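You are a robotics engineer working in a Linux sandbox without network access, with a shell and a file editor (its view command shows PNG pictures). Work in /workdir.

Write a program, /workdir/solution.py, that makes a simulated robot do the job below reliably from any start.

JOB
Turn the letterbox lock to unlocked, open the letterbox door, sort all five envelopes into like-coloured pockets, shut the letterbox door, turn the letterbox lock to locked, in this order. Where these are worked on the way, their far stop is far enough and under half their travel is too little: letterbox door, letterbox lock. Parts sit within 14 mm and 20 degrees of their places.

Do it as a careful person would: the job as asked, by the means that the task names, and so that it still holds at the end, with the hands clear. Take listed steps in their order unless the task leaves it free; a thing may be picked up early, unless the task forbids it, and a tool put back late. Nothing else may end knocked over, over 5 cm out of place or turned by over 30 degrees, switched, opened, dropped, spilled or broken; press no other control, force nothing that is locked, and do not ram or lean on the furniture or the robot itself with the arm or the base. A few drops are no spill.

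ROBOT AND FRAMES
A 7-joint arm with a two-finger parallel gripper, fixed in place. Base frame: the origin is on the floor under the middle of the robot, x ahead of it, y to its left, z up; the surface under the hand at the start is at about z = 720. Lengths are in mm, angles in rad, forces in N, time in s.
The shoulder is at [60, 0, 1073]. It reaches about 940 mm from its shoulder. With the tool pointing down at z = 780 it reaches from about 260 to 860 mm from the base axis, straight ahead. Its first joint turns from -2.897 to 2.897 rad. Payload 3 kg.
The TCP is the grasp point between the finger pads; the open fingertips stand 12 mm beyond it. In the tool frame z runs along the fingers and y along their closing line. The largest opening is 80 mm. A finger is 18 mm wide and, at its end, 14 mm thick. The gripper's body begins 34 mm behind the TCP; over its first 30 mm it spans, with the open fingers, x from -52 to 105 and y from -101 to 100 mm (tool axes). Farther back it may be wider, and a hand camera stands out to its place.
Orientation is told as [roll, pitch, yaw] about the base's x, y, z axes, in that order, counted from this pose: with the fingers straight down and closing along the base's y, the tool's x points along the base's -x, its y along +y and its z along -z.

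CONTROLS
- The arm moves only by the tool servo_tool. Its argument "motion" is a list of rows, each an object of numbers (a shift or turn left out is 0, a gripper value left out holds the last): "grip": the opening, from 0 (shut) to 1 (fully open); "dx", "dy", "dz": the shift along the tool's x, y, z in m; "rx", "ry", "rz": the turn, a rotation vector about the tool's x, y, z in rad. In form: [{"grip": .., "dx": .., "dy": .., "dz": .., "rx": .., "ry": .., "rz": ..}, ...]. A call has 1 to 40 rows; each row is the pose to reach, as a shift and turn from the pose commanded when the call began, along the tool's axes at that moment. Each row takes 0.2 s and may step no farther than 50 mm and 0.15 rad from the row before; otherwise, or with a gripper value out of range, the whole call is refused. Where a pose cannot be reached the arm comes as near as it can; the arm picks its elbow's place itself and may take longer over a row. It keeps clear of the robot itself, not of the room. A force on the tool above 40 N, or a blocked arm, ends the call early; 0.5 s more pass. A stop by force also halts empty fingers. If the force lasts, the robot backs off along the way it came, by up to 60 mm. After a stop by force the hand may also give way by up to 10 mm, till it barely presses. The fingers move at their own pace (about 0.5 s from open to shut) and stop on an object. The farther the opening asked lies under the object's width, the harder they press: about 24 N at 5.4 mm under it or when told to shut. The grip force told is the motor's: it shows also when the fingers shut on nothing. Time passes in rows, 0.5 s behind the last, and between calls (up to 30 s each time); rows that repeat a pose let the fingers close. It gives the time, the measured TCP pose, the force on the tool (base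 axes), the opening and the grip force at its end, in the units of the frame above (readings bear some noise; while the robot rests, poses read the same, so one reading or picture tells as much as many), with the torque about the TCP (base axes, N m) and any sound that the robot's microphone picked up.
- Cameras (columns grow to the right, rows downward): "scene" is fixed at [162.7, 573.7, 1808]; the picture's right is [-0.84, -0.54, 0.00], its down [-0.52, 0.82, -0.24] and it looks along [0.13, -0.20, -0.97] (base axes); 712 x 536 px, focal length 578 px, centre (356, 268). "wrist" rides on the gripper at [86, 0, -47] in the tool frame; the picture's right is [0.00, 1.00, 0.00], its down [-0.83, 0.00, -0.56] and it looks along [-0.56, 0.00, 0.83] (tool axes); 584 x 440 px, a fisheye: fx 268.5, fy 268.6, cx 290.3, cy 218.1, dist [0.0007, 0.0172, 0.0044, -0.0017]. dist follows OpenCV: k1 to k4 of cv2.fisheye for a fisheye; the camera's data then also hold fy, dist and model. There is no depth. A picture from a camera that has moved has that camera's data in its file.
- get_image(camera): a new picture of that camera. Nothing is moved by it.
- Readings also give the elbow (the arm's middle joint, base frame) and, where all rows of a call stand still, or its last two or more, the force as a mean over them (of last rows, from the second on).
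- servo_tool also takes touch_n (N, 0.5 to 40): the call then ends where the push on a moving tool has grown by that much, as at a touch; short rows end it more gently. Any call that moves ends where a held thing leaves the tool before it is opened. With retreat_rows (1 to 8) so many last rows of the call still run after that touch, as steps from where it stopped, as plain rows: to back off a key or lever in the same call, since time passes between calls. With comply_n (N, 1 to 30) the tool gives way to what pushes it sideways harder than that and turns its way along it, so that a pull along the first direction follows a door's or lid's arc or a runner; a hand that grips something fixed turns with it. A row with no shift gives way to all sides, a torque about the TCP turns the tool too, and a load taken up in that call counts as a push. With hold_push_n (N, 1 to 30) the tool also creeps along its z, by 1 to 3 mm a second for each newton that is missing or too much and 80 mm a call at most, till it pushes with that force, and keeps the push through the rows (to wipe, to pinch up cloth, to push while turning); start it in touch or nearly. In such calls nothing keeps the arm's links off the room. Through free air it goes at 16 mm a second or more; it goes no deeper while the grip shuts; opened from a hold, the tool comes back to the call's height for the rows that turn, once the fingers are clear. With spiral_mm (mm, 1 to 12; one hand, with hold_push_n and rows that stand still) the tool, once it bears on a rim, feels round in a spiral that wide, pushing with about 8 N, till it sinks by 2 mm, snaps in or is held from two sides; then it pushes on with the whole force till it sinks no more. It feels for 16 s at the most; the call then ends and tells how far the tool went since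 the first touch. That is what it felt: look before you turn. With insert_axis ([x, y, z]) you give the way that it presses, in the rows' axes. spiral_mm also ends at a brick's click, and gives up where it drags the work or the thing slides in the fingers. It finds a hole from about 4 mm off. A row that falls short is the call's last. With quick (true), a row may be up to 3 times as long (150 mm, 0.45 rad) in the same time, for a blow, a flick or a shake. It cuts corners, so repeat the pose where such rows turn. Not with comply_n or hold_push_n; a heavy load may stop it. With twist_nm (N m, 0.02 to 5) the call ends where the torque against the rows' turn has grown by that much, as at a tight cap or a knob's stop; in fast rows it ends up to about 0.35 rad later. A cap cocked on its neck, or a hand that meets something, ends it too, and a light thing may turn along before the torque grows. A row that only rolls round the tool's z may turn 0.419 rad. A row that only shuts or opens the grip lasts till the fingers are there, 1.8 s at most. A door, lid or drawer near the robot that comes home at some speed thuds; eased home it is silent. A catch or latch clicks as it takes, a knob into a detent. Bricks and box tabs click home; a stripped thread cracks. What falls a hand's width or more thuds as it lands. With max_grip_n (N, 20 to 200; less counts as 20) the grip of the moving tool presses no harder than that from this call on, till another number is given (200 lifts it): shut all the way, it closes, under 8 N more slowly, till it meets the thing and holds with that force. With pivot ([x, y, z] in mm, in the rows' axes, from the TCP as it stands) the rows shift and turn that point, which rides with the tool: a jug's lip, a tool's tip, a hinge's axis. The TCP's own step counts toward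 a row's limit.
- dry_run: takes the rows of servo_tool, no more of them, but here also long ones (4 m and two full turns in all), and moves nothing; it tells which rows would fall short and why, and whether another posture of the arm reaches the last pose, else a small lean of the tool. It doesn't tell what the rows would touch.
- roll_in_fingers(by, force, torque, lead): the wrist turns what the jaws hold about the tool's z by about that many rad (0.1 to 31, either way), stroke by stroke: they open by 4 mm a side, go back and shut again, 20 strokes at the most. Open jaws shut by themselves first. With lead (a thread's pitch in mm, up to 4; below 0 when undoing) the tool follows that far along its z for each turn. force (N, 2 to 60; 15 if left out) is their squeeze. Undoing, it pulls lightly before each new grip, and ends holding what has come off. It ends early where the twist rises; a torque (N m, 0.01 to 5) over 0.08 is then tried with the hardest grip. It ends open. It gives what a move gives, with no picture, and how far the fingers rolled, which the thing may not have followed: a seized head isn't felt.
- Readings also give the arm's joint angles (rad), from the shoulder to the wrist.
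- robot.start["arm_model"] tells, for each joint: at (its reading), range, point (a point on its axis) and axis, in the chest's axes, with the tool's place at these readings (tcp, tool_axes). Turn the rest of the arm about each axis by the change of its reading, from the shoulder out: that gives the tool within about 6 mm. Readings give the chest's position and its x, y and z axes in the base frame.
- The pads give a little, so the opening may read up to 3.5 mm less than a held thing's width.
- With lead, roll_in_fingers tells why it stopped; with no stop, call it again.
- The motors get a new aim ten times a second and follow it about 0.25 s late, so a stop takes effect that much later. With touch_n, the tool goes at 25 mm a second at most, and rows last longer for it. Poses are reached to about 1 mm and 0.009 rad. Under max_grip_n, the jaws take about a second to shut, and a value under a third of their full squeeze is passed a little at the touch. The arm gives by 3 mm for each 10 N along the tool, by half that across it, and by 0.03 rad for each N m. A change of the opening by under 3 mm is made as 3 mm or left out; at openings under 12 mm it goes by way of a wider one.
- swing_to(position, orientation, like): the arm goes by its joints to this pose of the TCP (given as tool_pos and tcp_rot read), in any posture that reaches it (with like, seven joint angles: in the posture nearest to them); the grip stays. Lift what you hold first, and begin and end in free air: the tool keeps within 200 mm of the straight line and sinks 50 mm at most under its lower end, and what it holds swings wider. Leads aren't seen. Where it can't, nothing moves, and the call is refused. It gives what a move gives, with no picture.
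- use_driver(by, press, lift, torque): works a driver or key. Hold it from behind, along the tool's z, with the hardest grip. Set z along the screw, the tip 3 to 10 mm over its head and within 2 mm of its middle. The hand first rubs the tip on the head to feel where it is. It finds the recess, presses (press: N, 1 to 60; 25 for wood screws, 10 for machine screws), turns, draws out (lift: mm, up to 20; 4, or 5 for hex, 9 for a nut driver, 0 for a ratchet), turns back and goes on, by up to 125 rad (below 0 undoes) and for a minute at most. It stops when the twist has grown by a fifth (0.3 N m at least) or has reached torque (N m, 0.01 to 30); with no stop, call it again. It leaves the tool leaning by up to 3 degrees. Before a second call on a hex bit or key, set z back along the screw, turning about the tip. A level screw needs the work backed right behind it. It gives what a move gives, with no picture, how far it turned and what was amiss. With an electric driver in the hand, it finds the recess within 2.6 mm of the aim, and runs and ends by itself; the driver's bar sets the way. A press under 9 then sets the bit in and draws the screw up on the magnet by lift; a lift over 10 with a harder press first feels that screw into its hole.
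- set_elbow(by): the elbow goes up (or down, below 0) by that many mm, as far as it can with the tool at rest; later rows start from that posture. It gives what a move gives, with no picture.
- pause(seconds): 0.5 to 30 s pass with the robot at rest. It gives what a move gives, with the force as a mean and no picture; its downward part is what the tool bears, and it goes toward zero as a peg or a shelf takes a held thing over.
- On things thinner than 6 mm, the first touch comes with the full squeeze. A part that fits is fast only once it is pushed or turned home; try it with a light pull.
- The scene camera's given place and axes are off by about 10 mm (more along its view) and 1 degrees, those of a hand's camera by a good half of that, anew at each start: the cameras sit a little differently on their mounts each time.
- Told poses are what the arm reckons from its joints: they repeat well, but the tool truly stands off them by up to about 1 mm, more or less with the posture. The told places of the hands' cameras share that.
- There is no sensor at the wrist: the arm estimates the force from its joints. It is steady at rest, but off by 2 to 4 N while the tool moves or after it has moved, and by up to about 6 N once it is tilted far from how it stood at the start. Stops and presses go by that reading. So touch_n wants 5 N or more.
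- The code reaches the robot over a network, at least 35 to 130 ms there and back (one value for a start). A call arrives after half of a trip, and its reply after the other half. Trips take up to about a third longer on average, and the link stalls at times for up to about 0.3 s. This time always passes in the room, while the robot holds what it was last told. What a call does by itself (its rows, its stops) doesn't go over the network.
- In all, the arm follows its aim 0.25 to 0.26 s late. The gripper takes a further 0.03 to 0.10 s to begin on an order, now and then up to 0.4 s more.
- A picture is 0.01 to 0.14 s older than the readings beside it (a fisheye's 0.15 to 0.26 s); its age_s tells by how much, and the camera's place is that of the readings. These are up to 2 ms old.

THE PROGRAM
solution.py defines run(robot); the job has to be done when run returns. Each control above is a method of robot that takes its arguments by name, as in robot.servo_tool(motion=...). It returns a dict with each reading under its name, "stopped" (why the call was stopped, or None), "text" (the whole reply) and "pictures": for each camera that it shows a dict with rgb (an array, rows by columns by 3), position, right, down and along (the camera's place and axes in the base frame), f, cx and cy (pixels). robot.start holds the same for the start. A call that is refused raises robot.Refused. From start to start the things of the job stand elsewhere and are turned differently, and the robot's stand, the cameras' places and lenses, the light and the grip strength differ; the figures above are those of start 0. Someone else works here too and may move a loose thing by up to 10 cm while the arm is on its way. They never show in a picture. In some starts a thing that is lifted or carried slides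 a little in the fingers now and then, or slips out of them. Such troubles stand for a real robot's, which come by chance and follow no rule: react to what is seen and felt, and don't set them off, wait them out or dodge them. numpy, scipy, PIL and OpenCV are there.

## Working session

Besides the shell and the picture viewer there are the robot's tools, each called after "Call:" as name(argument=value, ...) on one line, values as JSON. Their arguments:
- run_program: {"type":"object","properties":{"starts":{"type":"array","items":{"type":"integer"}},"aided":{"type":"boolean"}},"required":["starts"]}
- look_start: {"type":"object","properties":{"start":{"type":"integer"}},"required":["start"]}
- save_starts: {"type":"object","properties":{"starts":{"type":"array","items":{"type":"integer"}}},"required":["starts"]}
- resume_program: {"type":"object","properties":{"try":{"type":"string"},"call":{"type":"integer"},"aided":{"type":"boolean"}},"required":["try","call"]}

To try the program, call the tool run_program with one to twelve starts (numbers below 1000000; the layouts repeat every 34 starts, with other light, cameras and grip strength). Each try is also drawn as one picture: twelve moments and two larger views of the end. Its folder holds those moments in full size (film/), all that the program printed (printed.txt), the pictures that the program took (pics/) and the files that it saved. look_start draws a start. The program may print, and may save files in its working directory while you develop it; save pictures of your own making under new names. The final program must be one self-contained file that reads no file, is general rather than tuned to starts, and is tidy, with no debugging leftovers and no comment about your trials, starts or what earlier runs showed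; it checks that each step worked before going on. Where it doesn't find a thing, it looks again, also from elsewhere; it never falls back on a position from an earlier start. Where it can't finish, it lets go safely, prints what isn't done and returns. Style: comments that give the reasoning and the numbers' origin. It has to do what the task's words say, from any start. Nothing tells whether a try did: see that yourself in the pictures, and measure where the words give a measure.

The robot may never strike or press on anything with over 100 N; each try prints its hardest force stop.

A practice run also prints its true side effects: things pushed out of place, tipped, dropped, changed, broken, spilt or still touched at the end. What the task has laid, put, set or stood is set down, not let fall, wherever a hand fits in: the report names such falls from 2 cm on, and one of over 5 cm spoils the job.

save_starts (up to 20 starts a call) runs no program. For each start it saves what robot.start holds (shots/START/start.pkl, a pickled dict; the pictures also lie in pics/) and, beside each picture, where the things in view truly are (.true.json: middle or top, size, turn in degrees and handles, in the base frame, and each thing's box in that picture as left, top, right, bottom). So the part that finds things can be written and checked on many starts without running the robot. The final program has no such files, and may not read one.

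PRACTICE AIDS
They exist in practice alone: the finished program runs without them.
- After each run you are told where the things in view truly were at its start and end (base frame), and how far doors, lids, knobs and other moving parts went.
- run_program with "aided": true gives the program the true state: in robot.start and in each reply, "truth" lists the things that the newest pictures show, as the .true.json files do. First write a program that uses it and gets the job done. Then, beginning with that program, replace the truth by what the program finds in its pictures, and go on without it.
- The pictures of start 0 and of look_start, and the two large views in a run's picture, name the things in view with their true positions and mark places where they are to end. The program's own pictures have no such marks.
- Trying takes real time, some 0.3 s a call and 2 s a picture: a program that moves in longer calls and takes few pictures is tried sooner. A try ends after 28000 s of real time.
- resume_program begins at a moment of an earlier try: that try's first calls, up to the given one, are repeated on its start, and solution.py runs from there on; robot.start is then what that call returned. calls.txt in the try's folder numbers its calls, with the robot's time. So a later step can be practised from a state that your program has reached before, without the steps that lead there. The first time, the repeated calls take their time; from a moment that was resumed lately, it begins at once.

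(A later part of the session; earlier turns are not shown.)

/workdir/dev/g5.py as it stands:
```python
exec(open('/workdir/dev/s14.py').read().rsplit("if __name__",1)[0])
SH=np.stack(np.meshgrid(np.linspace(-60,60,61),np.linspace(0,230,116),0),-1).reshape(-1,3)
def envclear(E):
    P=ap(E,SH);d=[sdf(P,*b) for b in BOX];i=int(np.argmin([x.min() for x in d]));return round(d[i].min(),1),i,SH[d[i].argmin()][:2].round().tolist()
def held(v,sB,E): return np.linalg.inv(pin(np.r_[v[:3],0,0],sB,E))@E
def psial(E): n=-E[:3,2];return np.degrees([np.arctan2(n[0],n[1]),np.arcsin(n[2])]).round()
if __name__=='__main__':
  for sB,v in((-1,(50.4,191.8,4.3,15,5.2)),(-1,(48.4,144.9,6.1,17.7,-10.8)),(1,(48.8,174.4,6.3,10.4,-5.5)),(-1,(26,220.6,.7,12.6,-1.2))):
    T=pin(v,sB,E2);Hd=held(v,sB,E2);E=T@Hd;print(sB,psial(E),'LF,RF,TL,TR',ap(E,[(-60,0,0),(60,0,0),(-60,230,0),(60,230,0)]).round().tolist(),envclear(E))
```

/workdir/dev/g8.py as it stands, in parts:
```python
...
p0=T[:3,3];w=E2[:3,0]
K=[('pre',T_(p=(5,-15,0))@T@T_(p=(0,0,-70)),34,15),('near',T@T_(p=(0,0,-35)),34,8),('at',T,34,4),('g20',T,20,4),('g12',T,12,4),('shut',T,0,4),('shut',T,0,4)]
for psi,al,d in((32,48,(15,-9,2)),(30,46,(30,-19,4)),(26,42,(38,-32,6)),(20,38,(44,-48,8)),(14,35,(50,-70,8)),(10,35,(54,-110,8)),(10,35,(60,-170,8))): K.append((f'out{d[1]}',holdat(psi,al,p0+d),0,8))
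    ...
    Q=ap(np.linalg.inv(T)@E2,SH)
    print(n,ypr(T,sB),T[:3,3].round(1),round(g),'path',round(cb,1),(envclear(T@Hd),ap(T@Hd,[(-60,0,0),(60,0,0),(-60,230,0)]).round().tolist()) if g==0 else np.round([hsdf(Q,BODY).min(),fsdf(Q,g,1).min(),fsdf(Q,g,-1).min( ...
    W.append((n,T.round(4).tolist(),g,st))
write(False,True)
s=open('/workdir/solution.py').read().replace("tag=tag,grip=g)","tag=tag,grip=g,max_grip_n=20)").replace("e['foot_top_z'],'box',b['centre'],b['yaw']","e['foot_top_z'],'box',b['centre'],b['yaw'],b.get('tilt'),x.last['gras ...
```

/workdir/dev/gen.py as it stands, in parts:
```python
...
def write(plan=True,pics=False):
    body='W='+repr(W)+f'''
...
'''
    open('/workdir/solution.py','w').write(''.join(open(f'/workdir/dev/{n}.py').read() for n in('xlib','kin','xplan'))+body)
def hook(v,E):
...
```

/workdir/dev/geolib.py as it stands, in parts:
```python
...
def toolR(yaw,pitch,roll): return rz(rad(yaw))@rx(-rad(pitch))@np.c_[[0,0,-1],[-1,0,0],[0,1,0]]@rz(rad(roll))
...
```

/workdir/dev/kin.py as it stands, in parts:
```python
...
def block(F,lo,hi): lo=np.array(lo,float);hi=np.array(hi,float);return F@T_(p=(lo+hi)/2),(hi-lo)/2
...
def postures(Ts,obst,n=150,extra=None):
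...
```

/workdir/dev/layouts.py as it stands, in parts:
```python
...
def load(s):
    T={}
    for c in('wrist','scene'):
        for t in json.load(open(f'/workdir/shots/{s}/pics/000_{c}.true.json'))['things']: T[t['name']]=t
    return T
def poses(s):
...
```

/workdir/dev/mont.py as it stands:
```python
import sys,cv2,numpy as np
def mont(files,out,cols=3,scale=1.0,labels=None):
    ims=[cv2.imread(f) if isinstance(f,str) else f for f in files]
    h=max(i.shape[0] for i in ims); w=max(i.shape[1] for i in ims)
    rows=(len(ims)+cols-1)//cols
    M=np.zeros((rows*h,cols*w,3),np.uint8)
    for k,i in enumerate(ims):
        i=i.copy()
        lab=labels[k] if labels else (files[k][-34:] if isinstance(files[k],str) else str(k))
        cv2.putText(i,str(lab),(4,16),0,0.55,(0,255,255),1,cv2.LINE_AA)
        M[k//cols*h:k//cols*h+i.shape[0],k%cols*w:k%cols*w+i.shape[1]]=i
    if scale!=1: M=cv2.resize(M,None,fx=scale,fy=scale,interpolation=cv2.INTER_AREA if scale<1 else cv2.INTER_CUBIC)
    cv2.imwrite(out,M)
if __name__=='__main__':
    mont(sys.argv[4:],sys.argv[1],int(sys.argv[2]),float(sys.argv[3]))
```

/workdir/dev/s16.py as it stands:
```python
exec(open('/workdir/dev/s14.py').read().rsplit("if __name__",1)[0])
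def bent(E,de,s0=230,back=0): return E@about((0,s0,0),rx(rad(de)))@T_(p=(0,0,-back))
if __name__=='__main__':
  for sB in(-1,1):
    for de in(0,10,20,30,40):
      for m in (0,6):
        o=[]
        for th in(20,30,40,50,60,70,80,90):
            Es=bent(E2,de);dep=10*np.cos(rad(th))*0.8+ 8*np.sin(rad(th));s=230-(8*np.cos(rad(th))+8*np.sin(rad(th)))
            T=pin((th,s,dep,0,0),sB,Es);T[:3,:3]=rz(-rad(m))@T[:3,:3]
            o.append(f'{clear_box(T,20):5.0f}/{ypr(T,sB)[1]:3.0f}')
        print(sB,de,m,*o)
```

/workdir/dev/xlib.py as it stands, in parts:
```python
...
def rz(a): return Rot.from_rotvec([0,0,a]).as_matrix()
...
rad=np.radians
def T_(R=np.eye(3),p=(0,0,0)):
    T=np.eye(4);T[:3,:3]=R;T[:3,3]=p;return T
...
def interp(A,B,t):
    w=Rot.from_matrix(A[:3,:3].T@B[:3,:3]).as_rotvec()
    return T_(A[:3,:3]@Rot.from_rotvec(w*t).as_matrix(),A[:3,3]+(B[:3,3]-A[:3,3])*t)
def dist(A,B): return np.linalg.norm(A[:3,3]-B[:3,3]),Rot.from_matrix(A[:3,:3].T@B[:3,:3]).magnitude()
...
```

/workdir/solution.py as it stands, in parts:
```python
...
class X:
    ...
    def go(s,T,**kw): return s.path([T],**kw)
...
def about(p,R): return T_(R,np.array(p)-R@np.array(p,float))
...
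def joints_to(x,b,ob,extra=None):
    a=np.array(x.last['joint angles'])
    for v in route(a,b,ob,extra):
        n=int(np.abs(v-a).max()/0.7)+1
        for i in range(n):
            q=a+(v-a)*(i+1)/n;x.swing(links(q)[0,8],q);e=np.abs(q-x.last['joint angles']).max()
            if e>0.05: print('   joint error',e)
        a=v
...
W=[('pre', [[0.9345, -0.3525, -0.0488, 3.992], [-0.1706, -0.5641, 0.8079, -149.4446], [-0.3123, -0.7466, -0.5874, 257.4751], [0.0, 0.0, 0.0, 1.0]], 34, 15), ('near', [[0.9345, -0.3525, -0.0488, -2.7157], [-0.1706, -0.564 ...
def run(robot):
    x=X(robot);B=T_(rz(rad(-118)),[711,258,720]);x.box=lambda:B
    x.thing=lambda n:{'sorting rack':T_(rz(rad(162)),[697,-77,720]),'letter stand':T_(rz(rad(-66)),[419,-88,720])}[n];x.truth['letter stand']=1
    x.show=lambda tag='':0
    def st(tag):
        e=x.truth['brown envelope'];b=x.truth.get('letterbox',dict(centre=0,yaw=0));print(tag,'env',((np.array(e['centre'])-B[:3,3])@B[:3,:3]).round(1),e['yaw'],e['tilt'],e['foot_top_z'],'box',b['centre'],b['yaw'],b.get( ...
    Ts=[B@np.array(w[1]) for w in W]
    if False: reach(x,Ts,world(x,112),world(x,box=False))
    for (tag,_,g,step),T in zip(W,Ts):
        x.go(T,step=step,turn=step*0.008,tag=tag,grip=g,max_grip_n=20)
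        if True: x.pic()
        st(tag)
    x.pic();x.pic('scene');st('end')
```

```bash
cd /workdir/dev; python - <<'E'
s=open('g8.py').read()
import re
s=re.sub(r"for psi,al,d in\(.*\)\): K","for psi,al,d in((30,44,(14,-11,2)),(26,37,(26,-22,4)),(20,32,(34,-36,8)),(12,30,(40,-55,12)),(6,30,(40,-80,12)),(6,32,(40,-120,10)),(6,32,(45,-180,10))): K",s)
s=s.replace("T@Hd),ap","T@Hd),ap").replace("('at',T,34,4)","('at',T,40,4)").replace("),34,","),40,")
open('g8.py','w').write(s)
E
python g8.py
```

```text
pre [  3.  36. -67.] [   4.  -149.4  257.5] 40 path 99 [101.5  55.5  55.5]
near [  3.  36. -67.] [  -2.7 -106.2  236.9] 40 path 24.7 [54.1 14.2 22. ]
at [  3.  36. -67.] [ -4.4 -77.9 216.4] 40 path 9.8 [19.1  2.  20.1]
g20 [  3.  36. -67.] [ -4.4 -77.9 216.4] 20 path 9.8 [19.1 -3.5 12. ]
g12 [  3.  36. -67.] [ -4.4 -77.9 216.4] 12 path 9.8 [19.1 -5.9  8. ]
shut [  3.  36. -67.] [ -4.4 -77.9 216.4] 0 path 9.8 ((np.float64(-6.5), 8, [46.0, 14.0]), [[-10.0, 119.0, 71.0], [92.0, 55.0, 71.0], [-101.0, -27.0, 224.0]])
shut [  3.  36. -67.] [ -4.4 -77.9 216.4] 0 path 9.8 ((np.float64(-6.5), 8, [46.0, 14.0]), [[-10.0, 119.0, 71.0], [92.0, 55.0, 71.0], [-101.0, -27.0, 224.0]])
out-11 [  7.  39. -64.] [  9.6 -88.9 218.4] 0 path 9.8 ((np.float64(-6.5), 8, [-18.0, 38.0]), [[-9.0, 97.0, 61.0], [95.0, 37.0, 61.0], [-89.0, -41.0, 226.0]])
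out-22 [ 15.  45. -58.] [ 21.6 -99.9 220.4] 0 path 7.5 ((np.float64(-6.5), 8, [-48.0, 14.0]), [[-19.0, 66.0, 45.0], [89.0, 14.0, 45.0], [-79.0, -58.0, 229.0]])
out-36 [ 25.  48. -53.] [  29.6 -113.9  224.4] 0 path 7.5 ((np.float64(11.3), 14, [-60.0, 230.0]), [[-33.0, 32.0, 39.0], [80.0, -9.0, 39.0], [-75.0, -82.0, 234.0]])
out-55 [ 35.  50. -51.] [  35.6 -132.9  228.4] 0 path 9.2 ((np.float64(16.2), 14, [-60.0, 230.0]), [[-48.0, -3.0, 39.0], [69.0, -28.0, 39.0], [-72.0, -116.0, 238.0]])
out-80 [ 41.  50. -51.] [  35.6 -157.9  228.4] 0 path 19.1 ((np.float64(16.6), 13, [-60.0, 10.0]), [[-61.0, -38.0, 39.0], [58.0, -50.0, 39.0], [-73.0, -152.0, 238.0]])
out-120 [ 39.  48. -53.] [  35.6 -197.9  226.4] 0 path 36.6 ((np.float64(27.1), 13, [-60.0, 0.0]), [[-61.0, -71.0, 41.0], [59.0, -84.0, 41.0], [-73.0, -192.0, 236.0]])
out-180 [ 39.  48. -53.] [  40.6 -257.9  226.4] 0 path 74.1 ((np.float64(40.6), 12, [-60.0, 0.0]), [[-56.0, -131.0, 41.0], [64.0, -144.0, 41.0], [-68.0, -252.0, 236.0]])
```

Call:
resume_program(try="runs/016_start32", call=87, aided=true)

```text
start 32: the program ran to its end; ended at 118 s after 30 calls; force stops 0; side effects: letter is still touched; picture: runs/019_start32/film.png
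truly, at the start (base frame, mm): letterbox door middle [677.0, 274.0, 858.0], turned to 0.0 degrees (shut 0.0, open 112.0); sorting rack middle [697.0, -77.0, 776.0], turned 162.0 degrees; brown envelope middle [721.0, 246.0, 832.0], turned 156.0 degrees; red envelope middle [437.0, -80.0, 781.0], turned -66.0 degrees; purple envelope middle [379.0, -106.0, 781.0], turned -66.0 degrees; orange envelope middle [466.0, -67.0, 781.0], turned -66.0 degrees; teal envelope middle [408.0, -93.0, 781.0], turned -66.0 degrees; black key middle [645.0, 224.0, 863.0], turned -24.0 degrees; letterbox middle [717.0, 256.0, 866.0], turned -114.0 degrees
truly, at the end (base frame, mm): letterbox lock middle [612.0, 462.0, 855.0], turned to 81.7 degrees (shut 0.0, open 90.0); letterbox door middle [656.0, 420.0, 858.0], turned to 111.9 degrees (shut 0.0, open 112.0); sorting rack middle [697.0, -77.0, 776.0], turned 162.0 degrees; brown envelope middle [535.0, 346.0, 850.0], turned -36.0 degrees; red envelope middle [437.0, -80.0, 781.0], turned -66.0 degrees; purple envelope middle [379.0, -106.0, 781.0], turned -66.0 degrees; orange envelope middle [466.0, -67.0, 781.0], turned -66.0 degrees; teal envelope middle [408.0, -93.0, 781.0], turned -66.0 degrees; letterbox middle [711.0, 258.0, 866.0], turned -118.0 degrees
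truly, parts that move: letterbox door turns from 0 (shut) to 112 (open) degrees: 0 at the start, 0 to 111.9 on the way, 111.9 at the end; letterbox lock turns from 0 (shut) to 90 (open) degrees: 81.7 at the start, 81.7 to 81.7 on the way, 81.7 at the end
pre env [-31.9 -29.4 113. ] -60.0 108 [724.0, 942.0] box [711.0, 258.0, 866.0] -118.0 0 0.0 op 40.0 t 91.2
near env [-31.9 -29.4 113. ] -60.0 108 [724.0, 942.0] box [711.0, 258.0, 866.0] -118.0 0 0.2 op 40.0 t 93.4
at env [-31.9 -29.4 113. ] -60.0 108 [724.0, 942.0] box [711.0, 258.0, 866.0] -118.0 0 0.0 op 40.0 t 96.0
g20 env [-29.3 -28.  113. ] -57.0 108 [724.0, 942.0] box [711.0, 258.0, 866.0] -118.0 0 0.2 op 20.0 t 97.7
g12 env [-26.6 -26.6 113. ] -55.0 108 [724.0, 942.0] box [711.0, 258.0, 866.0] -118.0 0 0.1 op 12.1 t 98.8
shut env [ -8.5   1.1 130. ] -58.0 108 [740.0, 960.0] box [711.0, 258.0, 866.0] -118.0 0 1.9 op 0.9 t 104.6
shut env [ -8.5   1.1 130. ] -58.0 108 [740.0, 960.0] box [711.0, 258.0, 866.0] -118.0 0 1.8 op 1.0 t 105.5
out-11 env [  3.4 -10.7 130. ] -57.0 112 [743.0, 957.0] box [711.0, 258.0, 866.0] -118.0 0 1.6 op 0.9 t 106.9
out-22 env [ 11.4 -25.7 128. ] -56.0 118 [745.0, 950.0] box [711.0, 258.0, 866.0] -118.0 0 1.1 op 0.8 t 108.4
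out-36 env [  9.6 -45.8 128. ] -49.0 118 [746.0, 950.0] box [711.0, 258.0, 866.0] -118.0 0 1.6 op 0.8 t 109.8
out-55 env [  5.8 -70.5 130. ] -42.0 116 [746.0, 954.0] box [711.0, 258.0, 866.0] -118.0 0 1.1 op 0.8 t 111.2
out-80 env [  -1.1 -100.2  130. ] -36.0 116 [746.0, 954.0] box [711.0, 258.0, 866.0] -118.0 0 0.1 op 0.8 t 112.7
out-120 env [  -0.2 -136.   130. ] -36.0 118 [747.0, 953.0] box [711.0, 258.0, 866.0] -118.0 0 1.0 op 0.8 t 114.7
out-180 env [   4.9 -196.7  130. ] -36.0 118 [747.0, 953.0] box [711.0, 258.0, 866.0] -118.0 0 1.2 op 0.8 t 117.1
end env [   4.9 -196.7  130. ] -36.0 118 [747.0, 953.0] box [711.0, 258.0, 866.0] -118.0 0 1.2 op 0.8 t 117.1
```

```bash
cd /workdir/runs/019_start32; python ../../dev/mont.py ../../dev/m1.png 3 0.8 x_02_wrist.png x_04_wrist.png x_05_wrist.png x_08_wrist.png x_10_wrist.png x_14_wrist.png; tail -22 calls.txt | cut -c1-200
```

```text
96 98.8 s servo_tool
97 98.9 s get_image
98 104.6 s servo_tool
99 104.7 s get_image
100 105.5 s servo_tool
101 105.7 s get_image
102 106.9 s servo_tool
103 107.0 s get_image
104 108.4 s servo_tool
105 108.5 s get_image
106 109.8 s servo_tool
107 109.9 s get_image
108 111.2 s servo_tool
109 111.3 s get_image
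110 112.7 s servo_tool
111 112.9 s get_image
112 114.7 s servo_tool
113 114.8 s get_image
114 117.1 s servo_tool
115 117.2 s get_image
116 117.3 s get_image
117 117.5 s get_image
```

View /workdir/dev/m1.png

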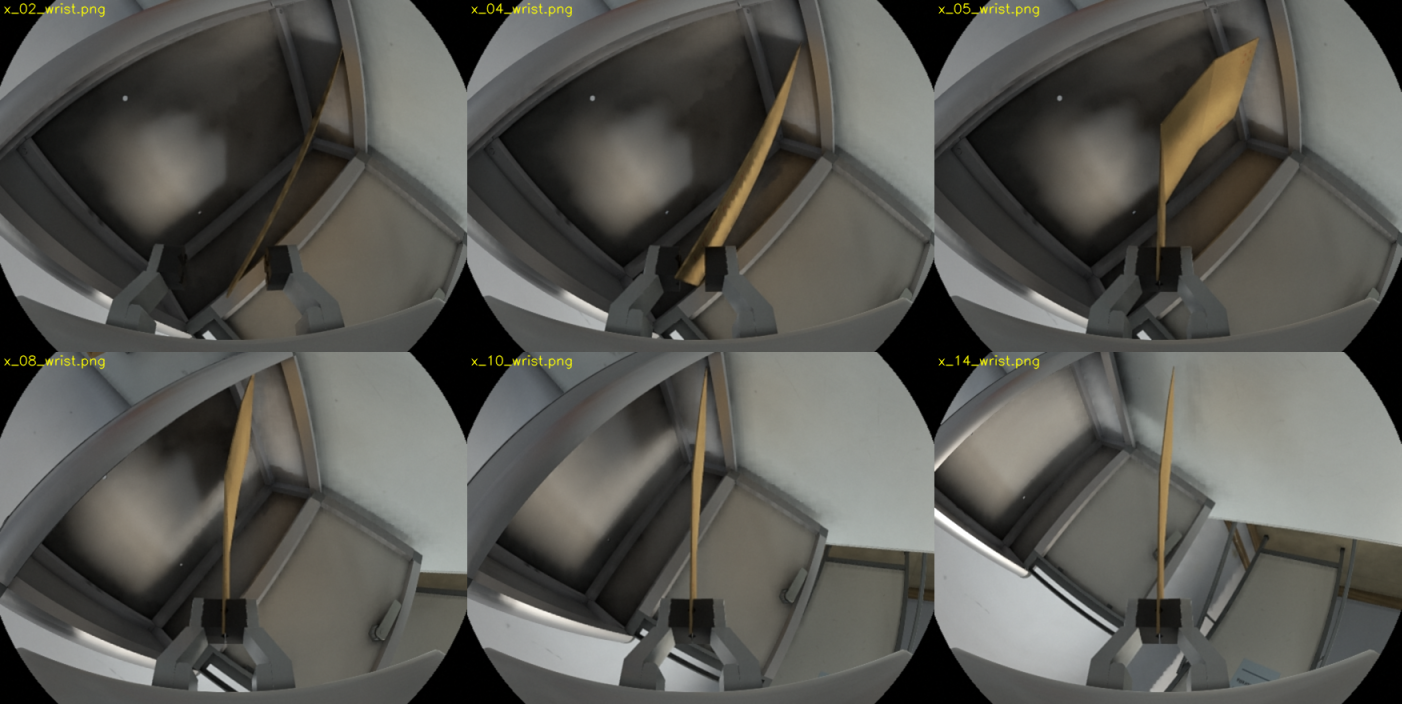

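View /workdir/runs/019_start32/film.png

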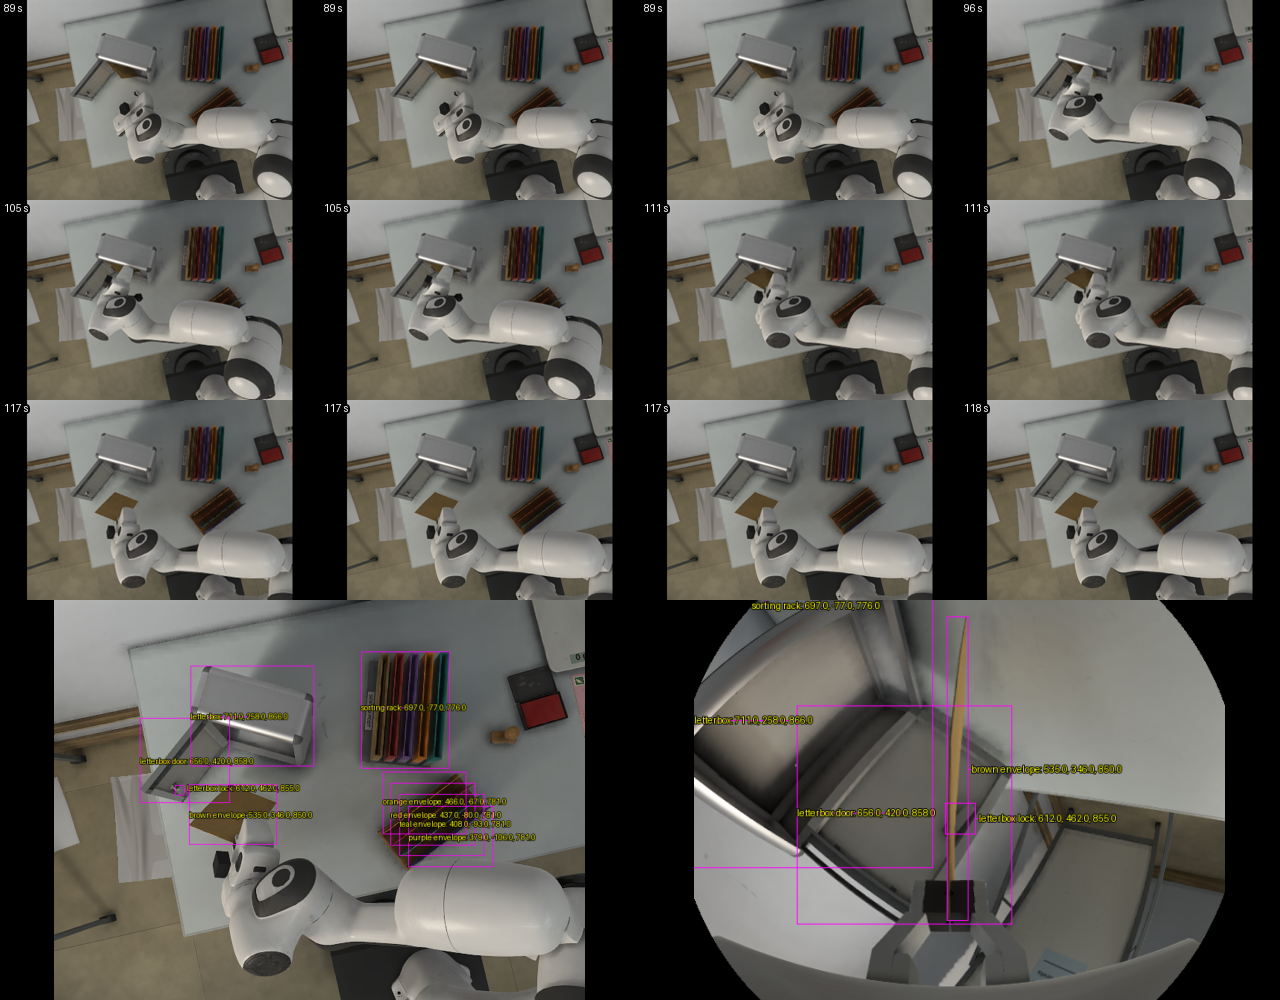

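```bash
cd /workdir/dev; cat layouts.py | head -30; cat t7.py; cat vis.py; python - <<'E'
exec(open('/workdir/dev/layouts.py').read())
E
cd ..; python - <<'E'
import pickle
s=pickle.load(open('shots/0/start.pkl','rb'))
for k,v in s.items():
    if k not in('pictures',): print(k,str(v)[:1500])
E
```

```text
import json,os,numpy as np
def load(s):
    T={}
    for c in('wrist','scene'):
        for t in json.load(open(f'/workdir/shots/{s}/pics/000_{c}.true.json'))['things']: T[t['name']]=t
    return T
def poses(s):
    T=load(s);o={}
    if 'letterbox' in T: o['box']=(*T['letterbox']['centre'][:2],np.radians(T['letterbox']['yaw']))
    else:
        d=T['letterbox door'];pv=np.array(d['pivot'][:2]);h=np.array(d['handles'][0][:2])
        a=np.arctan2(*(h-pv)[::-1])-np.arctan2(-62.6+44.7,145)
        R=np.array([[np.cos(a),-np.sin(a)],[np.sin(a),np.cos(a)]])
        o['box']=(*(pv-R@[-86,-44.7]),a)
    o['rack']=(*T['sorting rack']['centre'][:2],np.radians(T['sorting rack']['yaw']))
    E=np.array([T[c+' envelope']['centre'][:2] for c in('purple','teal','red','orange')]);a=np.radians(T['red envelope']['yaw'])
    o['env']=E
    o['stand']=(*(E.mean(0)-4*np.array([-np.sin(a),np.cos(a)])),a)
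    return o
if __name__=='__main__':
    import cv2
    from mont import mont
    ims=[]
    for s in range(34):
        o=poses(s);im=np.full((400,330,3),255,np.uint8)
        P=lambda p:(int(30+p[0]/3),int(290-p[1]/3))
        def rect(c,sx,sy,col,off=(0,0)):
            R=np.array([[np.cos(c[2]),-np.sin(c[2])],[np.sin(c[2]),np.cos(c[2])]])
            cv2.polylines(im,[np.array([P(c[:2]+R@(np.array([i*sx/2,j*sy/2])+off)) for i,j in((1,1),(1,-1),(-1,-1),(-1,1))])],1,col,1,cv2.LINE_AA)
        rect(o['box'],215,100,(0,0,0));rect(o['rack'],256,172,(200,0,0));rect(o['stand'],236,116,(0,0,200));rect(o['box'],200,250,(0,200,0),(59,-62-34-125))
exec(open('/workdir/dev/geo2.py').read());exec(open('/workdir/dev/kin.py').read())
from layouts import poses
sB=-1
keys=[((-20,35,-97),(50,-20,85)),((-10,49,-67),(27,-10,95)),((-14,30,-67),(29,-42,104)),((10,26,-52),(18,-66,112)),((30,30,-52),(25,-100,160))]
Ts=[T_(toolR(*rad(np.array(a)+[0,0,180*(sB>0)])),p) for a,p in keys]
Ts.append(at(sB,(0,.82,.57),(-.707,.405,-.579),(28,-150,178),0,0))
P=lambda c:T_(rz(c[2]),[c[0],c[1],720])
for s in range(int(sys.argv[1]),34,2):
    o=poses(s);B=P(o['box']);line=f'{s:2d} r{np.hypot(B[0,3]-60,B[1,3]):.0f} rel{np.degrees(o["box"][2]+np.pi/2-np.arctan2(B[1,3],B[0,3]-60)):4.0f} '
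    ob=[block(T_(),(-2000,-2000,0),(2000,2000,690))]
    for T in Ts:
        q,ok=ik(B@T,seeds(500),40,0.02);q=q[ok];q=q[(q[:,1]>0)];q=q[gap(q,ob)>20]
        m=np.minimum(q-QLIM[:,0],QLIM[:,1]-q)[:,:6].min(1);line+='| '
        for f in(q[:,4]<-1,np.abs(q[:,4])<=1,q[:,4]>1): line+=f'{m[f].max():.2f} ' if f.any() else ' --  '
    print(line,flush=True)
exec(open('/workdir/dev/xlib.py').read())
from scipy.optimize import least_squares
from mont import mont
np.set_printoptions(precision=2,suppress=True,linewidth=200)
L=lambda f:pickle.load(open(f,'rb'))
def camT(p,cal=None):
    C=T_(np.c_[p['right'],p['down'],p['along']],p['position'])
    return C if cal is None else C@T_(Rot.from_rotvec(cal[3:6]).as_matrix(),cal[:3])
def proj(p,P,cal=None):
    C=camT(p,cal);v=(P-C[:3,3])@C[:3,:3]
    if 'dist' not in p: return np.stack([p['f']*v[...,0]/v[...,2]+p['cx'],p['f']*v[...,1]/v[...,2]+p['cy']],-1)
    r=np.hypot(v[...,0],v[...,1])+1e-9;t=np.arctan2(r,v[...,2]);k=p['dist'];t2=t*t
    s=t*(1+t2*(k[0]+t2*(k[1]+t2*(k[2]+t2*k[3]))))/r
    return np.stack([p['f']*v[...,0]*s+p['cx'],p['fy']*v[...,1]*s+p['cy']],-1)
def ray(p,uv,cal=None):
    uv=np.asarray(uv,float);x=(uv[...,0]-p['cx'])/p['f'];y=(uv[...,1]-p['cy'])/p.get('fy',p['f']);C=camT(p,cal)
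    if 'dist' not in p: v=np.stack([x,y,np.ones_like(x)],-1)
    else:
        r=np.hypot(x,y)+1e-12;t=r.copy();k=p['dist']
        for _ in range(8): t2=t*t;t=r/(1+t2*(k[0]+t2*(k[1]+t2*(k[2]+t2*k[3]))))
        v=np.stack([x/r*np.sin(t),y/r*np.sin(t),np.cos(t)],-1)
    v=v/np.linalg.norm(v,axis=-1,keepdims=True);return C[:3,3],v@C[:3,:3].T
def ap(T,P): return np.asarray(P,float)@T[:3,:3].T+T[:3,3]
def rect(p,F,ur,vr,res,cal=None):
    # plane z=0 of F ; image row 0 = v max
    u=np.arange(ur[0],ur[1],res);v=np.arange(vr[1],vr[0],-res);U,V=np.meshgrid(u,v)
    uv=proj(p,ap(F,np.stack([U,V,0*U],-1)),cal).astype(np.float32)
    return cv2.remap(p['rgb'][...,::-1],uv[...,0],uv[...,1],cv2.INTER_CUBIC)
def grid(im,ur,vr,res,step=10,gain=1):
    im=np.clip(im.astype(float)*gain,0,255).astype(np.uint8);o=im.copy()
    for u in range(int(np.ceil(ur[0]/step))*step,int(ur[1]),step):
        c=int(round((u-ur[0])/res));cv2.line(o,(c,0),(c,9999),(0,255,255) if u%(5*step)==0 else (255,255,0),1)
        if u%(2*step)==0: cv2.putText(im,str(u),(c-8,im.shape[0]-3),0,0.35,(0,0,255),1);cv2.putText(o,str(u),(c-8,im.shape[0]-3),0,0.35,(0,0,255),1)
    for v in range(int(np.ceil(vr[0]/step))*step,int(vr[1]),step):
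        r=int(round((vr[1]-v)/res));cv2.line(o,(0,r),(9999,r),(0,255,255) if v%(5*step)==0 else (255,255,0),1)
        if v%(2*step)==0: cv2.putText(im,str(v),(0,r+4),0,0.35,(0,0,255),1);cv2.putText(o,str(v),(0,r+4),0,0.35,(0,0,255),1)
    return cv2.addWeighted(im,0.75,o,0.25,0)
def rg(p,F,ur,vr,res,cal=None,gain=1,step=10): return grid(rect(p,F,ur,vr,res,cal),ur,vr,res,step,gain)
XZ=lambda y:T_(np.c_[[1,0,0],[0,0,1],[0,-1,0]],[0,y,0])
YZ=lambda x:T_(np.c_[[0,1,0],[0,0,1],[1,0,0]],[x,0,0])
XY=lambda z:T_(p=[0,0,z])
0 {'box': [384, 627, -67], 'rack': [605, 412, 56], 'stand': [356, 268, -50]}
1 {'box': [375, 699, -41], 'rack': [624, 547, 74], 'stand': [499, 297, -56]}
2 {'box': [351, 720, -54], 'rack': [555, 555, 23], 'stand': [351, 405, -56]}
3 {'box': [407, 589, -34], 'rack': [594, 335, 137], 'stand': [543, 94, -54]}
4 {'box': [365, 717, -68], 'rack': [560, 536, 46], 'stand': [338, 339, -41]}
5 {'box': [459, 633, -79], 'rack': [643, 410, -9], 'stand': [454, 203, -54]}
6 {'box': [361, 726, -73], 'rack': [603, 531, -19], 'stand': [411, 393, -32]}
7 {'box': [348, 573, -57], 'rack': [563, 358, 130], 'stand': [397, 228, -54]}
8 {'box': [281, 569, -27], 'rack': [561, 373, -62], 'stand': [407, 189, -70]}
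9 {'box': [409, 654, -25], 'rack': [686, 497, 120], 'stand': [461, 258, -71]}
10 {'box': [437, 539, -28], 'rack': [659, 374, -128], 'stand': [452, 202, -61]}
11 {'box': [357, 586, -20], 'rack': [598, 373, -122], 'stand': [466, 160, -56]}
12 {'box': [432, 569, -58], 'rack': [679, 413, 71], 'stand': [519, 232, -44]}
13 {'box': [426, 568, -56], 'rack': [707, 393, 100], 'stand': [482, 208, -55]}
14 {'box': [372, 651, -11], 'rack': [630, 433, -119], 'stand': [383, 275, -71]}
15 {'box': [392, 571, -30], 'rack': [667, 363, -142], 'stand': [458, 184, -25]}
16 {'box': [442, 652, -38], 'rack': [637, 446, 106], 'stand': [424, 242, -55]}
17 {'box': [398, 696, -65], 'rack': [622, 440, -62], 'stand': [465, 246, -13]}
18 {'box': [386, 609, -18], 'rack': [655, 501, -127], 'stand': [412, 310, -54]}
19 {'box': [453, 696, -63], 'rack': [670, 478, -38], 'stand': [607, 231, -51]}
20 {'box': [336, 687, -54], 'rack': [523, 487, -113], 'stand': [436, 246, -43]}
21 {'box': [403, 618, -29], 'rack': [639, 422, 34], 'stand': [409, 259, -64]}
22 {'box': [412, 651, -22], 'rack': [636, 482, 78], 'stand': [492, 259, -40]}
23 {'box': [407, 708, -45], 'rack': [658, 499, -162], 'stand': [395, 340, -44]}
24 {'box': [383, 664, -52], 'rack': [624, 420, -88], 'stand': [458, 216, -65]}
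25 {'box': [490, 602, -31], 'rack': [679, 372, -166], 'stand': [519, 147, -56]}
26 {'box': [410, 702, -70], 'rack': [651, 493, 130], 'stand': [570, 261, -48]}
27 {'box': [389, 696, -69], 'rack': [605, 452, 98], 'stand': [437, 223, -57]}
28 {'box': [426, 530, -48], 'rack': [680, 371, 142], 'stand': [475, 187, -63]}
29 {'box': [406, 668, -73], 'rack': [643, 489, 10], 'stand': [385, 375, -54]}
30 {'box': [438, 646, -51], 'rack': [685, 387, -79], 'stand': [539, 196, -44]}
31 {'box': [345, 729, -10], 'rack': [614, 568, -104], 'stand': [485, 352, -44]}
32 {'box': [717, 256, -114], 'rack': [697, -77, 162], 'stand': [419, -88, -66]}
33 {'box': [712, 218, -122], 'rack': [780, -116, 83], 'stand': [467, -117, -67]}
stopped None
text time_s: 0.0
tool_pos: [175.3, 513.5, 1006.3]
tcp_rot: [0.0, 0.0, -0.002]
wrist_force: [0.0, 0.0, 0.0]
wrist_torque: [0.0, 0.0, 0.0]
opening: 80.0
grasp_force: 0.1
joint angles: [1.335, 0.012, 0.014, 2.231, 0.0, 0.899, 1.351]
elbow: [79.0, 84.1, 1388.1]
chest position: [0.1, -0.0, 1073.2]
chest axes: [[1.0, 0.0004, 0.0], [-0.0004, 1.0, 0.0], [0.0, 0.0, 1.0]]
time_s 0.0
tool_pos [175.3, 513.5, 1006.3]
tcp_rot [0.0, 0.0, -0.002]
wrist_force [0.0, 0.0, 0.0]
wrist_torque [0.0, 0.0, 0.0]
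opening 80.0
grasp_force 0.1
joint angles [1.335, 0.012, 0.014, 2.231, 0.0, 0.899, 1.351]
elbow [79.0, 84.1, 1388.1]
chest position [0.1, -0.0, 1073.2]
chest axes [[1.0, 0.0004, 0.0], [-0.0004, 1.0, 0.0], [0.0, 0.0, 1.0]]
arm_model {'at': [1.335, 0.01222, 0.01466, 2.23088, 0.00035, 0.89815, 1.35106], 'range': [[-2.86234, 2.86234], [-1.72788, 1.72788], [-2.86234, 2.86234], [0.10472, 3.03687], [-2.86234, 2.86234], [-0.57596, 3.12414], [-3.64774, 2.07694]], 'point': [[60.0, 0.0, 0.0], [60.0, 0.0, 0.0], [60.9, 3.7, 316.0], [79.0, 84.2, 315.0], [156.1, 427.5, 140.4], [156.1, 427.5, 140.4], [175.4, 513.4, 33.4]], 'axis': [[0.0, 0.0, 1.0], [-0.9723, 0.2336, 0.0], [0.0028, 0.0119, 0.9999], [-0.9757, 0.2193, 0.0002], [0.1715, 0.7634, -0.6227], [-0.9756, 0.2194, 0.0004], [-0.0003, 0.0005, -1.0]], 'slides': [False, False, False, False, False, False, False], 'tcp': [175.4, 513.5, -66.6], 'tool_axes': [[-1.0, 0.0015, 0.0003], [0.0015, 1.0, 0.0005], [-0.0003, 0.0005, -1.0]]}
```

```bash
cd /workdir/dev; python - <<'E'
import pickle,numpy as np
for s in (0,1,2,3,4,5,32,33,34,35,68):
    r=pickle.load(open(f'../shots/{s}/start.pkl','rb'));print(s,r['chest position'],r['chest axes'][0],r['arm_model']['point'][0],r['tool_pos'],r['joint angles'],r['pictures']['scene']['position'],np.round(r['pictures']['scene']['along'],2))
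E
cat > f1.py <<'E'
exec(open('/workdir/dev/geo2.py').read());exec(open('/workdir/dev/kin.py').read())
from layouts import poses
P=lambda c:T_(rz(c[2]),[c[0],c[1],720])
def pz(a,p): return T_(toolR(*rad(np.array(a,float))),p)
HOOK=[pz(*v) for v in(((-26,38,-98),(20.4,-109.4,179.1)),((-26,38,-98),(73.3,-17.3,99)),((-22,42,-85),(48.1,-15.8,99.4)),((-16,47,-75),(31.8,-15.6,102)),((-8,51,-66),(18.6,-16,107.1)),((-2,52,-63),(21.9,-9.3,99.4)),((4,52,-60),(14.7,-9.9,99.7)),((6,43,-59),(13.5,-33,104.1)),((10,36,-57),(13.1,-55.3,103.4)),((16,36,-49),(2.7,-63.9,103.9)),((23,36,-40),(-8.4,-73.1,104.5)),((28,36,-34),(-10.6,-82.9,104)),((32,36,-33),(-8.5,-89.5,101.3)),((34,36,-33),(14.6,-116.6,121)),((34,36,-33),(46.3,-163.5,162.2)))]
PINCH=[pz(*v) for v in(((3,36,-67),(4,-149,257)),((3,36,-67),(-4.4,-77.9,216.4)),((7,39,-64),(9.6,-88.9,218.4)),((15,45,-58),(21.6,-99.9,220.4)),((25,48,-53),(29.6,-113.9,224.4)),((35,50,-51),(35.6,-132.9,228.4)),((41,50,-51),(35.6,-157.9,228.4)),((39,48,-53),(40.6,-257.9,226.4)))]
def dense(Ts,step=30,turn=0.1):
    o=[Ts[0]]
    for A,B in zip(Ts,Ts[1:]):
        d,a=dist(A,B);n=max(1,int(np.ceil(max(d/step,a/turn))));o+=[interp(A,B,(i+1)/n) for i in range(n)]
    return o
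def obst(o,h=116):
    return [block(T_(),(-2000,-2000,0),(2000,2000,720)),block(P(o['rack']),(-128,-86,0),(128,86,156)),block(P(o['stand']),(-118,-58,0),(118,62,h))]
def fam(r):
    s=''
    for f in(lambda q:q<-1,lambda q:abs(q)<=1,lambda q:q>1):
        c=[t for t in r if f(t[4][0][4]) and t[4][0][1]>-0.3]
        s+=f' g{c[0][1]:3.0f} m{c[0][2]:.2f} s{c[0][3]:.2f} ' if c else ' '*18
        s+='|'
    return s
if __name__=='__main__':
  for s in range(int(sys.argv[1]),34,2):
    o=poses(s);B=P(o['box']);line=f'{s:2d} r{np.hypot(B[0,3]-60,B[1,3]):.0f} rel{np.degrees(o["box"][2]+np.pi/2-np.arctan2(B[1,3],B[0,3]-60)):4.0f} '
    for S in(HOOK,PINCH): line+=fam(postures([B@T for T in dense(S)],obst(o,38),300))+'#'
    print(line,flush=True)
E
export OMP_NUM_THREADS=1; (python f1.py 0 > o1.txt & python f1.py 1 > o2.txt; wait); sort -n o1.txt o2.txt
```

```text
0 [0.1, -0.0, 1073.2] [1.0, 0.0004, 0.0] [60.0, 0.0, 0.0] [175.3, 513.5, 1006.3] [1.335, 0.012, 0.014, 2.231, 0.0, 0.899, 1.351] [ 162.7  573.7 1808. ] [ 0.13 -0.2  -0.97]
1 [-0.2, 0.0, 1073.0] [1.0, 0.0, 0.0] [60.0, 0.0, 0.0] [123.7, 455.9, 1085.8] [1.332, -0.274, 0.094, 2.332, 0.03, 1.084, 1.408] [ 278.5  297.9 1805. ] [ 0.08  0.2  -0.98]
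2 [0.1, -0.0, 1073.0] [1.0, 0.0004, 0.0] [60.0, 0.0, 0.0] [-89.7, 447.1, 1095.0] [1.246, -0.302, 0.6, 2.276, 0.187, 1.122, 1.744] [  22.9  570.2 1780.1] [ 0.27 -0.12 -0.95]
3 [-0.1, 0.1, 1073.0] [1.0, 0.0004, 0.0] [60.0, 0.0, 0.0] [367.3, 332.3, 1074.7] [0.82, -0.286, 0.002, 2.374, 0.0, 1.054, 0.822] [ 249.8  263.4 1808. ] [ 0.06  0.   -1.  ]
4 [-0.2, 0.1, 1072.9] [1.0, 0.0, 0.0] [60.0, 0.0, 0.0] [357.6, 327.7, 1036.2] [0.864, -0.272, -0.031, 2.464, -0.01, 0.949, 0.841] [  97.7  416.8 1789.4] [ 0.2   0.21 -0.96]
5 [-0.1, -0.2, 1073.0] [1.0, 0.0004, 0.0] [60.0, 0.0, 0.0] [400.7, 35.7, 1042.8] [0.117, -0.623, -0.014, 2.738, -0.007, 1.021, 0.115] [ 102.3  635.6 1783. ] [ 0.26 -0.24 -0.94]
32 [-0.1, -0.0, 1073.0] [1.0, -0.0002, 0.0] [60.0, 0.0, 0.0] [466.9, 295.1, 1071.7] [0.627, -0.131, 0.0, 2.22, 0.0, 1.054, 0.628] [ 459.4  191.1 1846.5] [ 0.08 -0.02 -1.  ]
33 [0.1, 0.0, 1073.0] [1.0, 0.0, 0.0] [60.0, 0.0, 0.0] [445.8, 84.8, 1005.7] [0.197, -0.379, 0.019, 2.649, 0.009, 0.869, 0.208] [ 330.5  265.6 2178.6] [ 0.17 -0.15 -0.97]
34 [0.0, -0.2, 1073.1] [1.0, 0.0004, 0.0] [60.0, 0.0, 0.0] [4.5, 519.4, 1067.7] [1.154, -0.08, 0.513, 2.161, 0.045, 1.051, 1.642] [  75.8  290.4 1790.3] [ 0.23  0.18 -0.96]
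35 [0.1, 0.2, 1073.0] [1.0, 0.0, 0.0] [60.0, 0.0, 0.0] [394.6, 339.6, 1092.0] [0.761, -0.227, 0.03, 2.269, 0.009, 1.101, 0.785] [ 410.   414.2 1835.4] [-0.05  0.09 -0.99]
68 [0.1, -0.1, 1073.1] [1.0, 0.0004, 0.0] [60.0, 0.0, 0.0] [212.0, 345.0, 1087.0] [1.141, -0.543, 0.01, 2.562, 0.009, 1.124, 1.15] [ 202.   382.2 1827.7] [ 0.09  0.09 -0.99]
 0 r706 rel -40  g 49 m0.28 s0.39 | g 49 m0.07 s0.14 |                  |# g 60 m0.42 s0.42 |                  |                  |#
 1 r767 rel -17  g 49 m0.27 s0.31 |                  | g 49 m0.07 s0.24 |# g 89 m0.54 s0.23 | g 80 m0.15 s0.10 | g124 m0.40 s0.17 |#
 2 r777 rel -32  g 24 m0.26 s0.37 | g 24 m0.06 s0.14 |                  |# g109 m0.61 s0.29 | g106 m0.20 s0.13 | g109 m0.23 s0.12 |#
 3 r684 rel  -3  g 11 m0.16 s0.24 |                  | g 12 m0.17 s0.25 |# g 56 m0.15 s0.17 |                  | g 56 m0.22 s0.12 |#
 4 r779 rel -45  g 49 m0.45 s0.37 | g 49 m0.06 s0.08 |                  |# g137 m0.73 s0.38 | g123 m0.33 s0.16 | g119 m0.18 s0.10 |#
 5 r748 rel -47  g 49 m0.44 s0.40 | g 49 m0.07 s0.10 |                  |# g119 m0.64 s0.45 | g119 m0.31 s0.17 | g118 m0.14 s0.13 |#
 6 r786 rel -51  g 49 m0.42 s0.40 | g 49 m0.17 s0.36 |                  |# g150 m0.85 s0.24 | g131 m0.36 s0.18 |                  |#
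 7 r641 rel -30  g 41 m0.09 s0.41 |                  |                  |# g 35 m0.28 s0.15 |                  |                  |#
 8 r610 rel  -6  g 39 m0.09 s0.30 |                  |                  |# g 43 m0.15 s0.23 |                  |                  |#
 9 r741 rel   3  g 41 m0.27 s0.19 |                  | g 43 m0.34 s0.19 |# g 67 m0.47 s0.21 |                  | g115 m0.35 s0.26 |#
10 r658 rel   7  g 19 m0.24 s0.21 |                  | g 19 m0.28 s0.25 |# g 12 m0.21 s0.33 |                  | g 60 m0.23 s0.42 |#
11 r657 rel   7  g 30 m0.05 s0.14 |                  | g 38 m0.30 s0.28 |# g 11 m0.26 s0.31 |                  | g 68 m0.05 s0.16 |#
12 r680 rel -25  g 49 m0.13 s0.40 |                  | g 49 m0.12 s0.24 |# g 53 m0.36 s0.15 | g 57 m0.07 s0.09 |                  |#
13 r675 rel -23  g 49 m0.12 s0.39 |                  | g 49 m0.13 s0.21 |# g 61 m0.37 s0.13 | g 54 m0.05 s0.09 |                  |#
14 r722 rel  15  g 34 m0.05 s0.21 |                  | g 35 m0.37 s0.25 |# g 58 m0.43 s0.14 | g 58 m0.14 s0.31 | g 58 m0.38 s0.37 |#
15 r661 rel   0  g 40 m0.19 s0.22 |                  | g 49 m0.23 s0.23 |# g 91 m0.13 s0.21 |                  |                  |#
16 r756 rel  -8  g  9 m0.26 s0.25 |                  | g  9 m0.05 s0.23 |# g 66 m0.49 s0.24 |                  | g 94 m0.27 s0.37 |#
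17 r774 rel -39  g 49 m0.34 s0.34 | g 49 m0.06 s0.10 |                  |# g131 m0.68 s0.27 | g112 m0.27 s0.15 | g119 m0.23 s0.14 |#
18 r691 rel  10  g 15 m0.10 s0.20 |                  | g 15 m0.29 s0.30 |# g 55 m0.41 s0.22 |                  | g 68 m0.26 s0.24 |#
19 r799 rel -34  g 49 m0.31 s0.35 | g 49 m0.05 s0.11 |                  |# g139 m0.71 s0.26 | g111 m0.24 s0.13 | g120 m0.40 s0.15 |#
20 r741 rel -32  g 49 m0.22 s0.40 |                  | g 49 m0.07 s0.17 |# g 75 m0.47 s0.38 | g 92 m0.15 s0.12 | g 93 m0.14 s0.11 |#
21 r707 rel  -0  g 27 m0.23 s0.22 |                  | g 27 m0.28 s0.19 |# g 28 m0.36 s0.28 |                  | g 63 m0.33 s0.16 |#
22 r740 rel   6  g 26 m0.05 s0.19 |                  | g 26 m0.36 s0.21 |# g 76 m0.50 s0.16 |                  | g 76 m0.44 s0.22 |#
23 r789 rel -19  g 44 m0.30 s0.30 |                  | g 44 m0.11 s0.19 |# g101 m0.51 s0.32 | g101 m0.18 s0.16 | g121 m0.49 s0.14 |#
24 r739 rel -26  g 49 m0.20 s0.39 |                  | g 49 m0.19 s0.16 |# g 79 m0.48 s0.24 | g 83 m0.14 s0.11 | g129 m0.24 s0.11 |#
25 r740 rel   5  g -2 m0.24 s0.20 |                  | g -0 m0.25 s0.23 |# g 49 m0.33 s0.31 |                  | g 49 m0.49 s0.34 |#
26 r784 rel -44  g 49 m0.41 s0.39 | g 49 m0.06 s0.08 |                  |# g144 m0.75 s0.31 | g114 m0.35 s0.18 | g119 m0.18 s0.14 |#
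27 r770 rel -43  g 49 m0.41 s0.38 | g 49 m0.06 s0.09 |                  |# g136 m0.70 s0.30 | g113 m0.30 s0.17 | g119 m0.13 s0.13 |#
28 r644 rel -13  g 49 m0.11 s0.36 |                  | g 49 m0.08 s0.22 |# g 48 m0.31 s0.13 |                  |                  |#
29 r752 rel -46  g 49 m0.41 s0.38 | g 49 m0.07 s0.10 |                  |# g118 m0.64 s0.44 | g115 m0.28 s0.18 | g119 m0.16 s0.09 |#
30 r748 rel -21  g 49 m0.23 s0.36 |                  | g 49 m0.05 s0.26 |# g 67 m0.45 s0.34 | g 81 m0.15 s0.10 | g123 m0.20 s0.11 |#
31 r782 rel  12  g 45 m0.12 s0.15 |                  | g 45 m0.44 s0.17 |# g 71 m0.37 s0.21 | g 71 m0.18 s0.29 | g 71 m0.52 s0.32 |#
32 r705 rel -45  g 49 m0.38 s0.41 | g 49 m0.08 s0.12 |                  |# g 86 m0.54 s0.22 | g 96 m0.32 s0.19 | g119 m0.28 s0.15 |#
33 r687 rel -50  g 49 m0.41 s0.46 | g 49 m0.08 s0.13 |                  |# g 86 m0.55 s0.24 | g 94 m0.39 s0.22 | g118 m0.14 s0.24 |#
```

```bash
cd /workdir/dev; cat > k1.py <<'E'
exec(open('/workdir/dev/f1.py').read().rsplit("if __name__",1)[0])
J=[]
for s in(0,12,7,28,8,3,15,10,14,11,4):
    o=poses(s);B=P(o['box']);az=np.arctan2(B[1,3],B[0,3]-60);M=about((60,0,0),rz(rad(100)-az))
    for S in(HOOK,PINCH):
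        Ts=[M@B@T for T in dense(S,25,0.08)];r=postures(Ts,[block(T_(),(-2000,-2000,0),(2000,2000,720))],400);r=[t for t in r if t[4][0][1]>-.3]
        J.append((s,np.array(Ts).round(4).tolist(),r[0][4].round(3).tolist()));print(s,np.round(r[0][:4],2),r[0][4][0].round(2))
body='J='+repr(J)+'''
def run(robot):
    x=X(robot);x.show=lambda tag='':0;log=[]
    ob=[block(T_(),(-2000,-2000,0),(2000,2000,740)),block(T_(),(300,-400,0),(1000,400,1020))]
    for s,Ts,Q in J:
        try: joints_to(x,np.array(Q[0]),ob)
        except Exception as e: print(s,'fail',e);continue
        qs=[x.last['joint angles']];er=[];tt=[]
        for T in Ts[1:]:
            T=np.array(T);T[:3,:3]=Rot.from_matrix(T[:3,:3]).as_matrix();t=x.last['time_s'];x.go(T);qs.append(x.last['joint angles']);er.append(dist(T,x.T));tt.append(x.last['time_s']-t)
        log.append((s,Ts,Q,qs,er,tt));print(s,np.abs(np.array(qs)-Q).max(1).round(2)[::3],np.max(er,0).round(3),np.max(tt).round(1))
    pickle.dump(log,open('log.pkl','wb'))
'''
open('/workdir/solution.py','w').write(''.join(open(f'/workdir/dev/{n}.py').read() for n in('xlib','kin','xplan'))+body)
E
python k1.py
```

```text
0 [ 2.7  48.84  0.28  0.38] [ 1.23  0.68  0.92  2.   -1.57  1.39  0.66]
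0 [ 3.   59.1   0.41  0.44] [ 0.7   0.99  1.54  2.29 -2.05  1.51  0.84]
12 [ 2.33 48.84  0.13  0.4 ] [ 0.7   1.04  1.39  2.29 -2.05  1.59  0.49]
12 [ 2.65 49.64  0.35  0.16] [ 0.34  0.38  1.58  2.47 -2.02  0.75  0.96]
7 [ 2.24 48.84  0.1   0.41] [ 0.75  0.88  1.36  2.34 -1.87  1.57  0.65]
7 [ 2.22 37.42  0.28  0.12] [ 0.18  0.29  1.81  2.54 -1.88  0.79  1.04]
28 [ 2.27 48.84  0.11  0.36] [ 0.45  1.02  1.44  2.5  -2.2   1.42  0.4 ]
28 [ 2.34 42.68  0.3   0.12] [-0.02  0.53  1.78  2.61 -2.27  0.62  0.87]
8 [ 2.23 48.84  0.09  0.3 ] [ 0.24  1.18  1.48  2.66 -2.38  1.41  0.22]
8 [ 2.55 43.45  0.25  0.18] [-0.23  0.64  1.83  2.7  -2.42  0.5   0.78]
3 [ 2.45 48.84  0.18  0.27] [ 0.46  0.87  1.33  2.4  -2.26  1.08  0.32]
3 [  2.23 118.31   0.15   0.17] [ 0.22  0.24  1.46  2.38 -2.71  0.23  1.33]
15 [ 2.5  48.84  0.2   0.22] [ 0.32  1.    1.4   2.48 -2.36  1.11  0.22]
15 [  2.32 115.97   0.13   0.21] [ 0.01  0.4   1.62  2.45 -2.71  0.24  1.13]
10 [ 2.51 48.84  0.23  0.19] [ 0.29  0.86  1.34  2.46 -2.41  0.87  0.23]
10 [ 2.03 12.79  0.28  0.27] [-0.09  1.31  1.52  2.58 -2.29  0.62 -0.11]
14 [ 2.17 48.84  0.11  0.18] [ 0.34  1.18  1.32  2.24 -2.45  0.83 -0.13]
14 [  2.65 125.99   0.26   0.2 ] [-0.43 -0.2   2.1   2.33  2.09  0.47 -3.39]
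11 [ 2.59 48.84  0.24  0.2 ] [ 0.3   0.84  1.34  2.46 -2.41  0.86  0.25]
11 [ 2.05 79.81  0.13  0.15] [ 0.42 -0.3   1.34  2.53  2.35  0.43 -3.42]
4 [ 3.   48.84  0.43  0.39] [ 1.36  0.92  0.91  1.62 -1.62  1.54  0.56]
4 [  3.   145.13   0.76   0.25] [ 1.3   0.53  0.84  1.94 -1.65  1.06  0.9 ]
```

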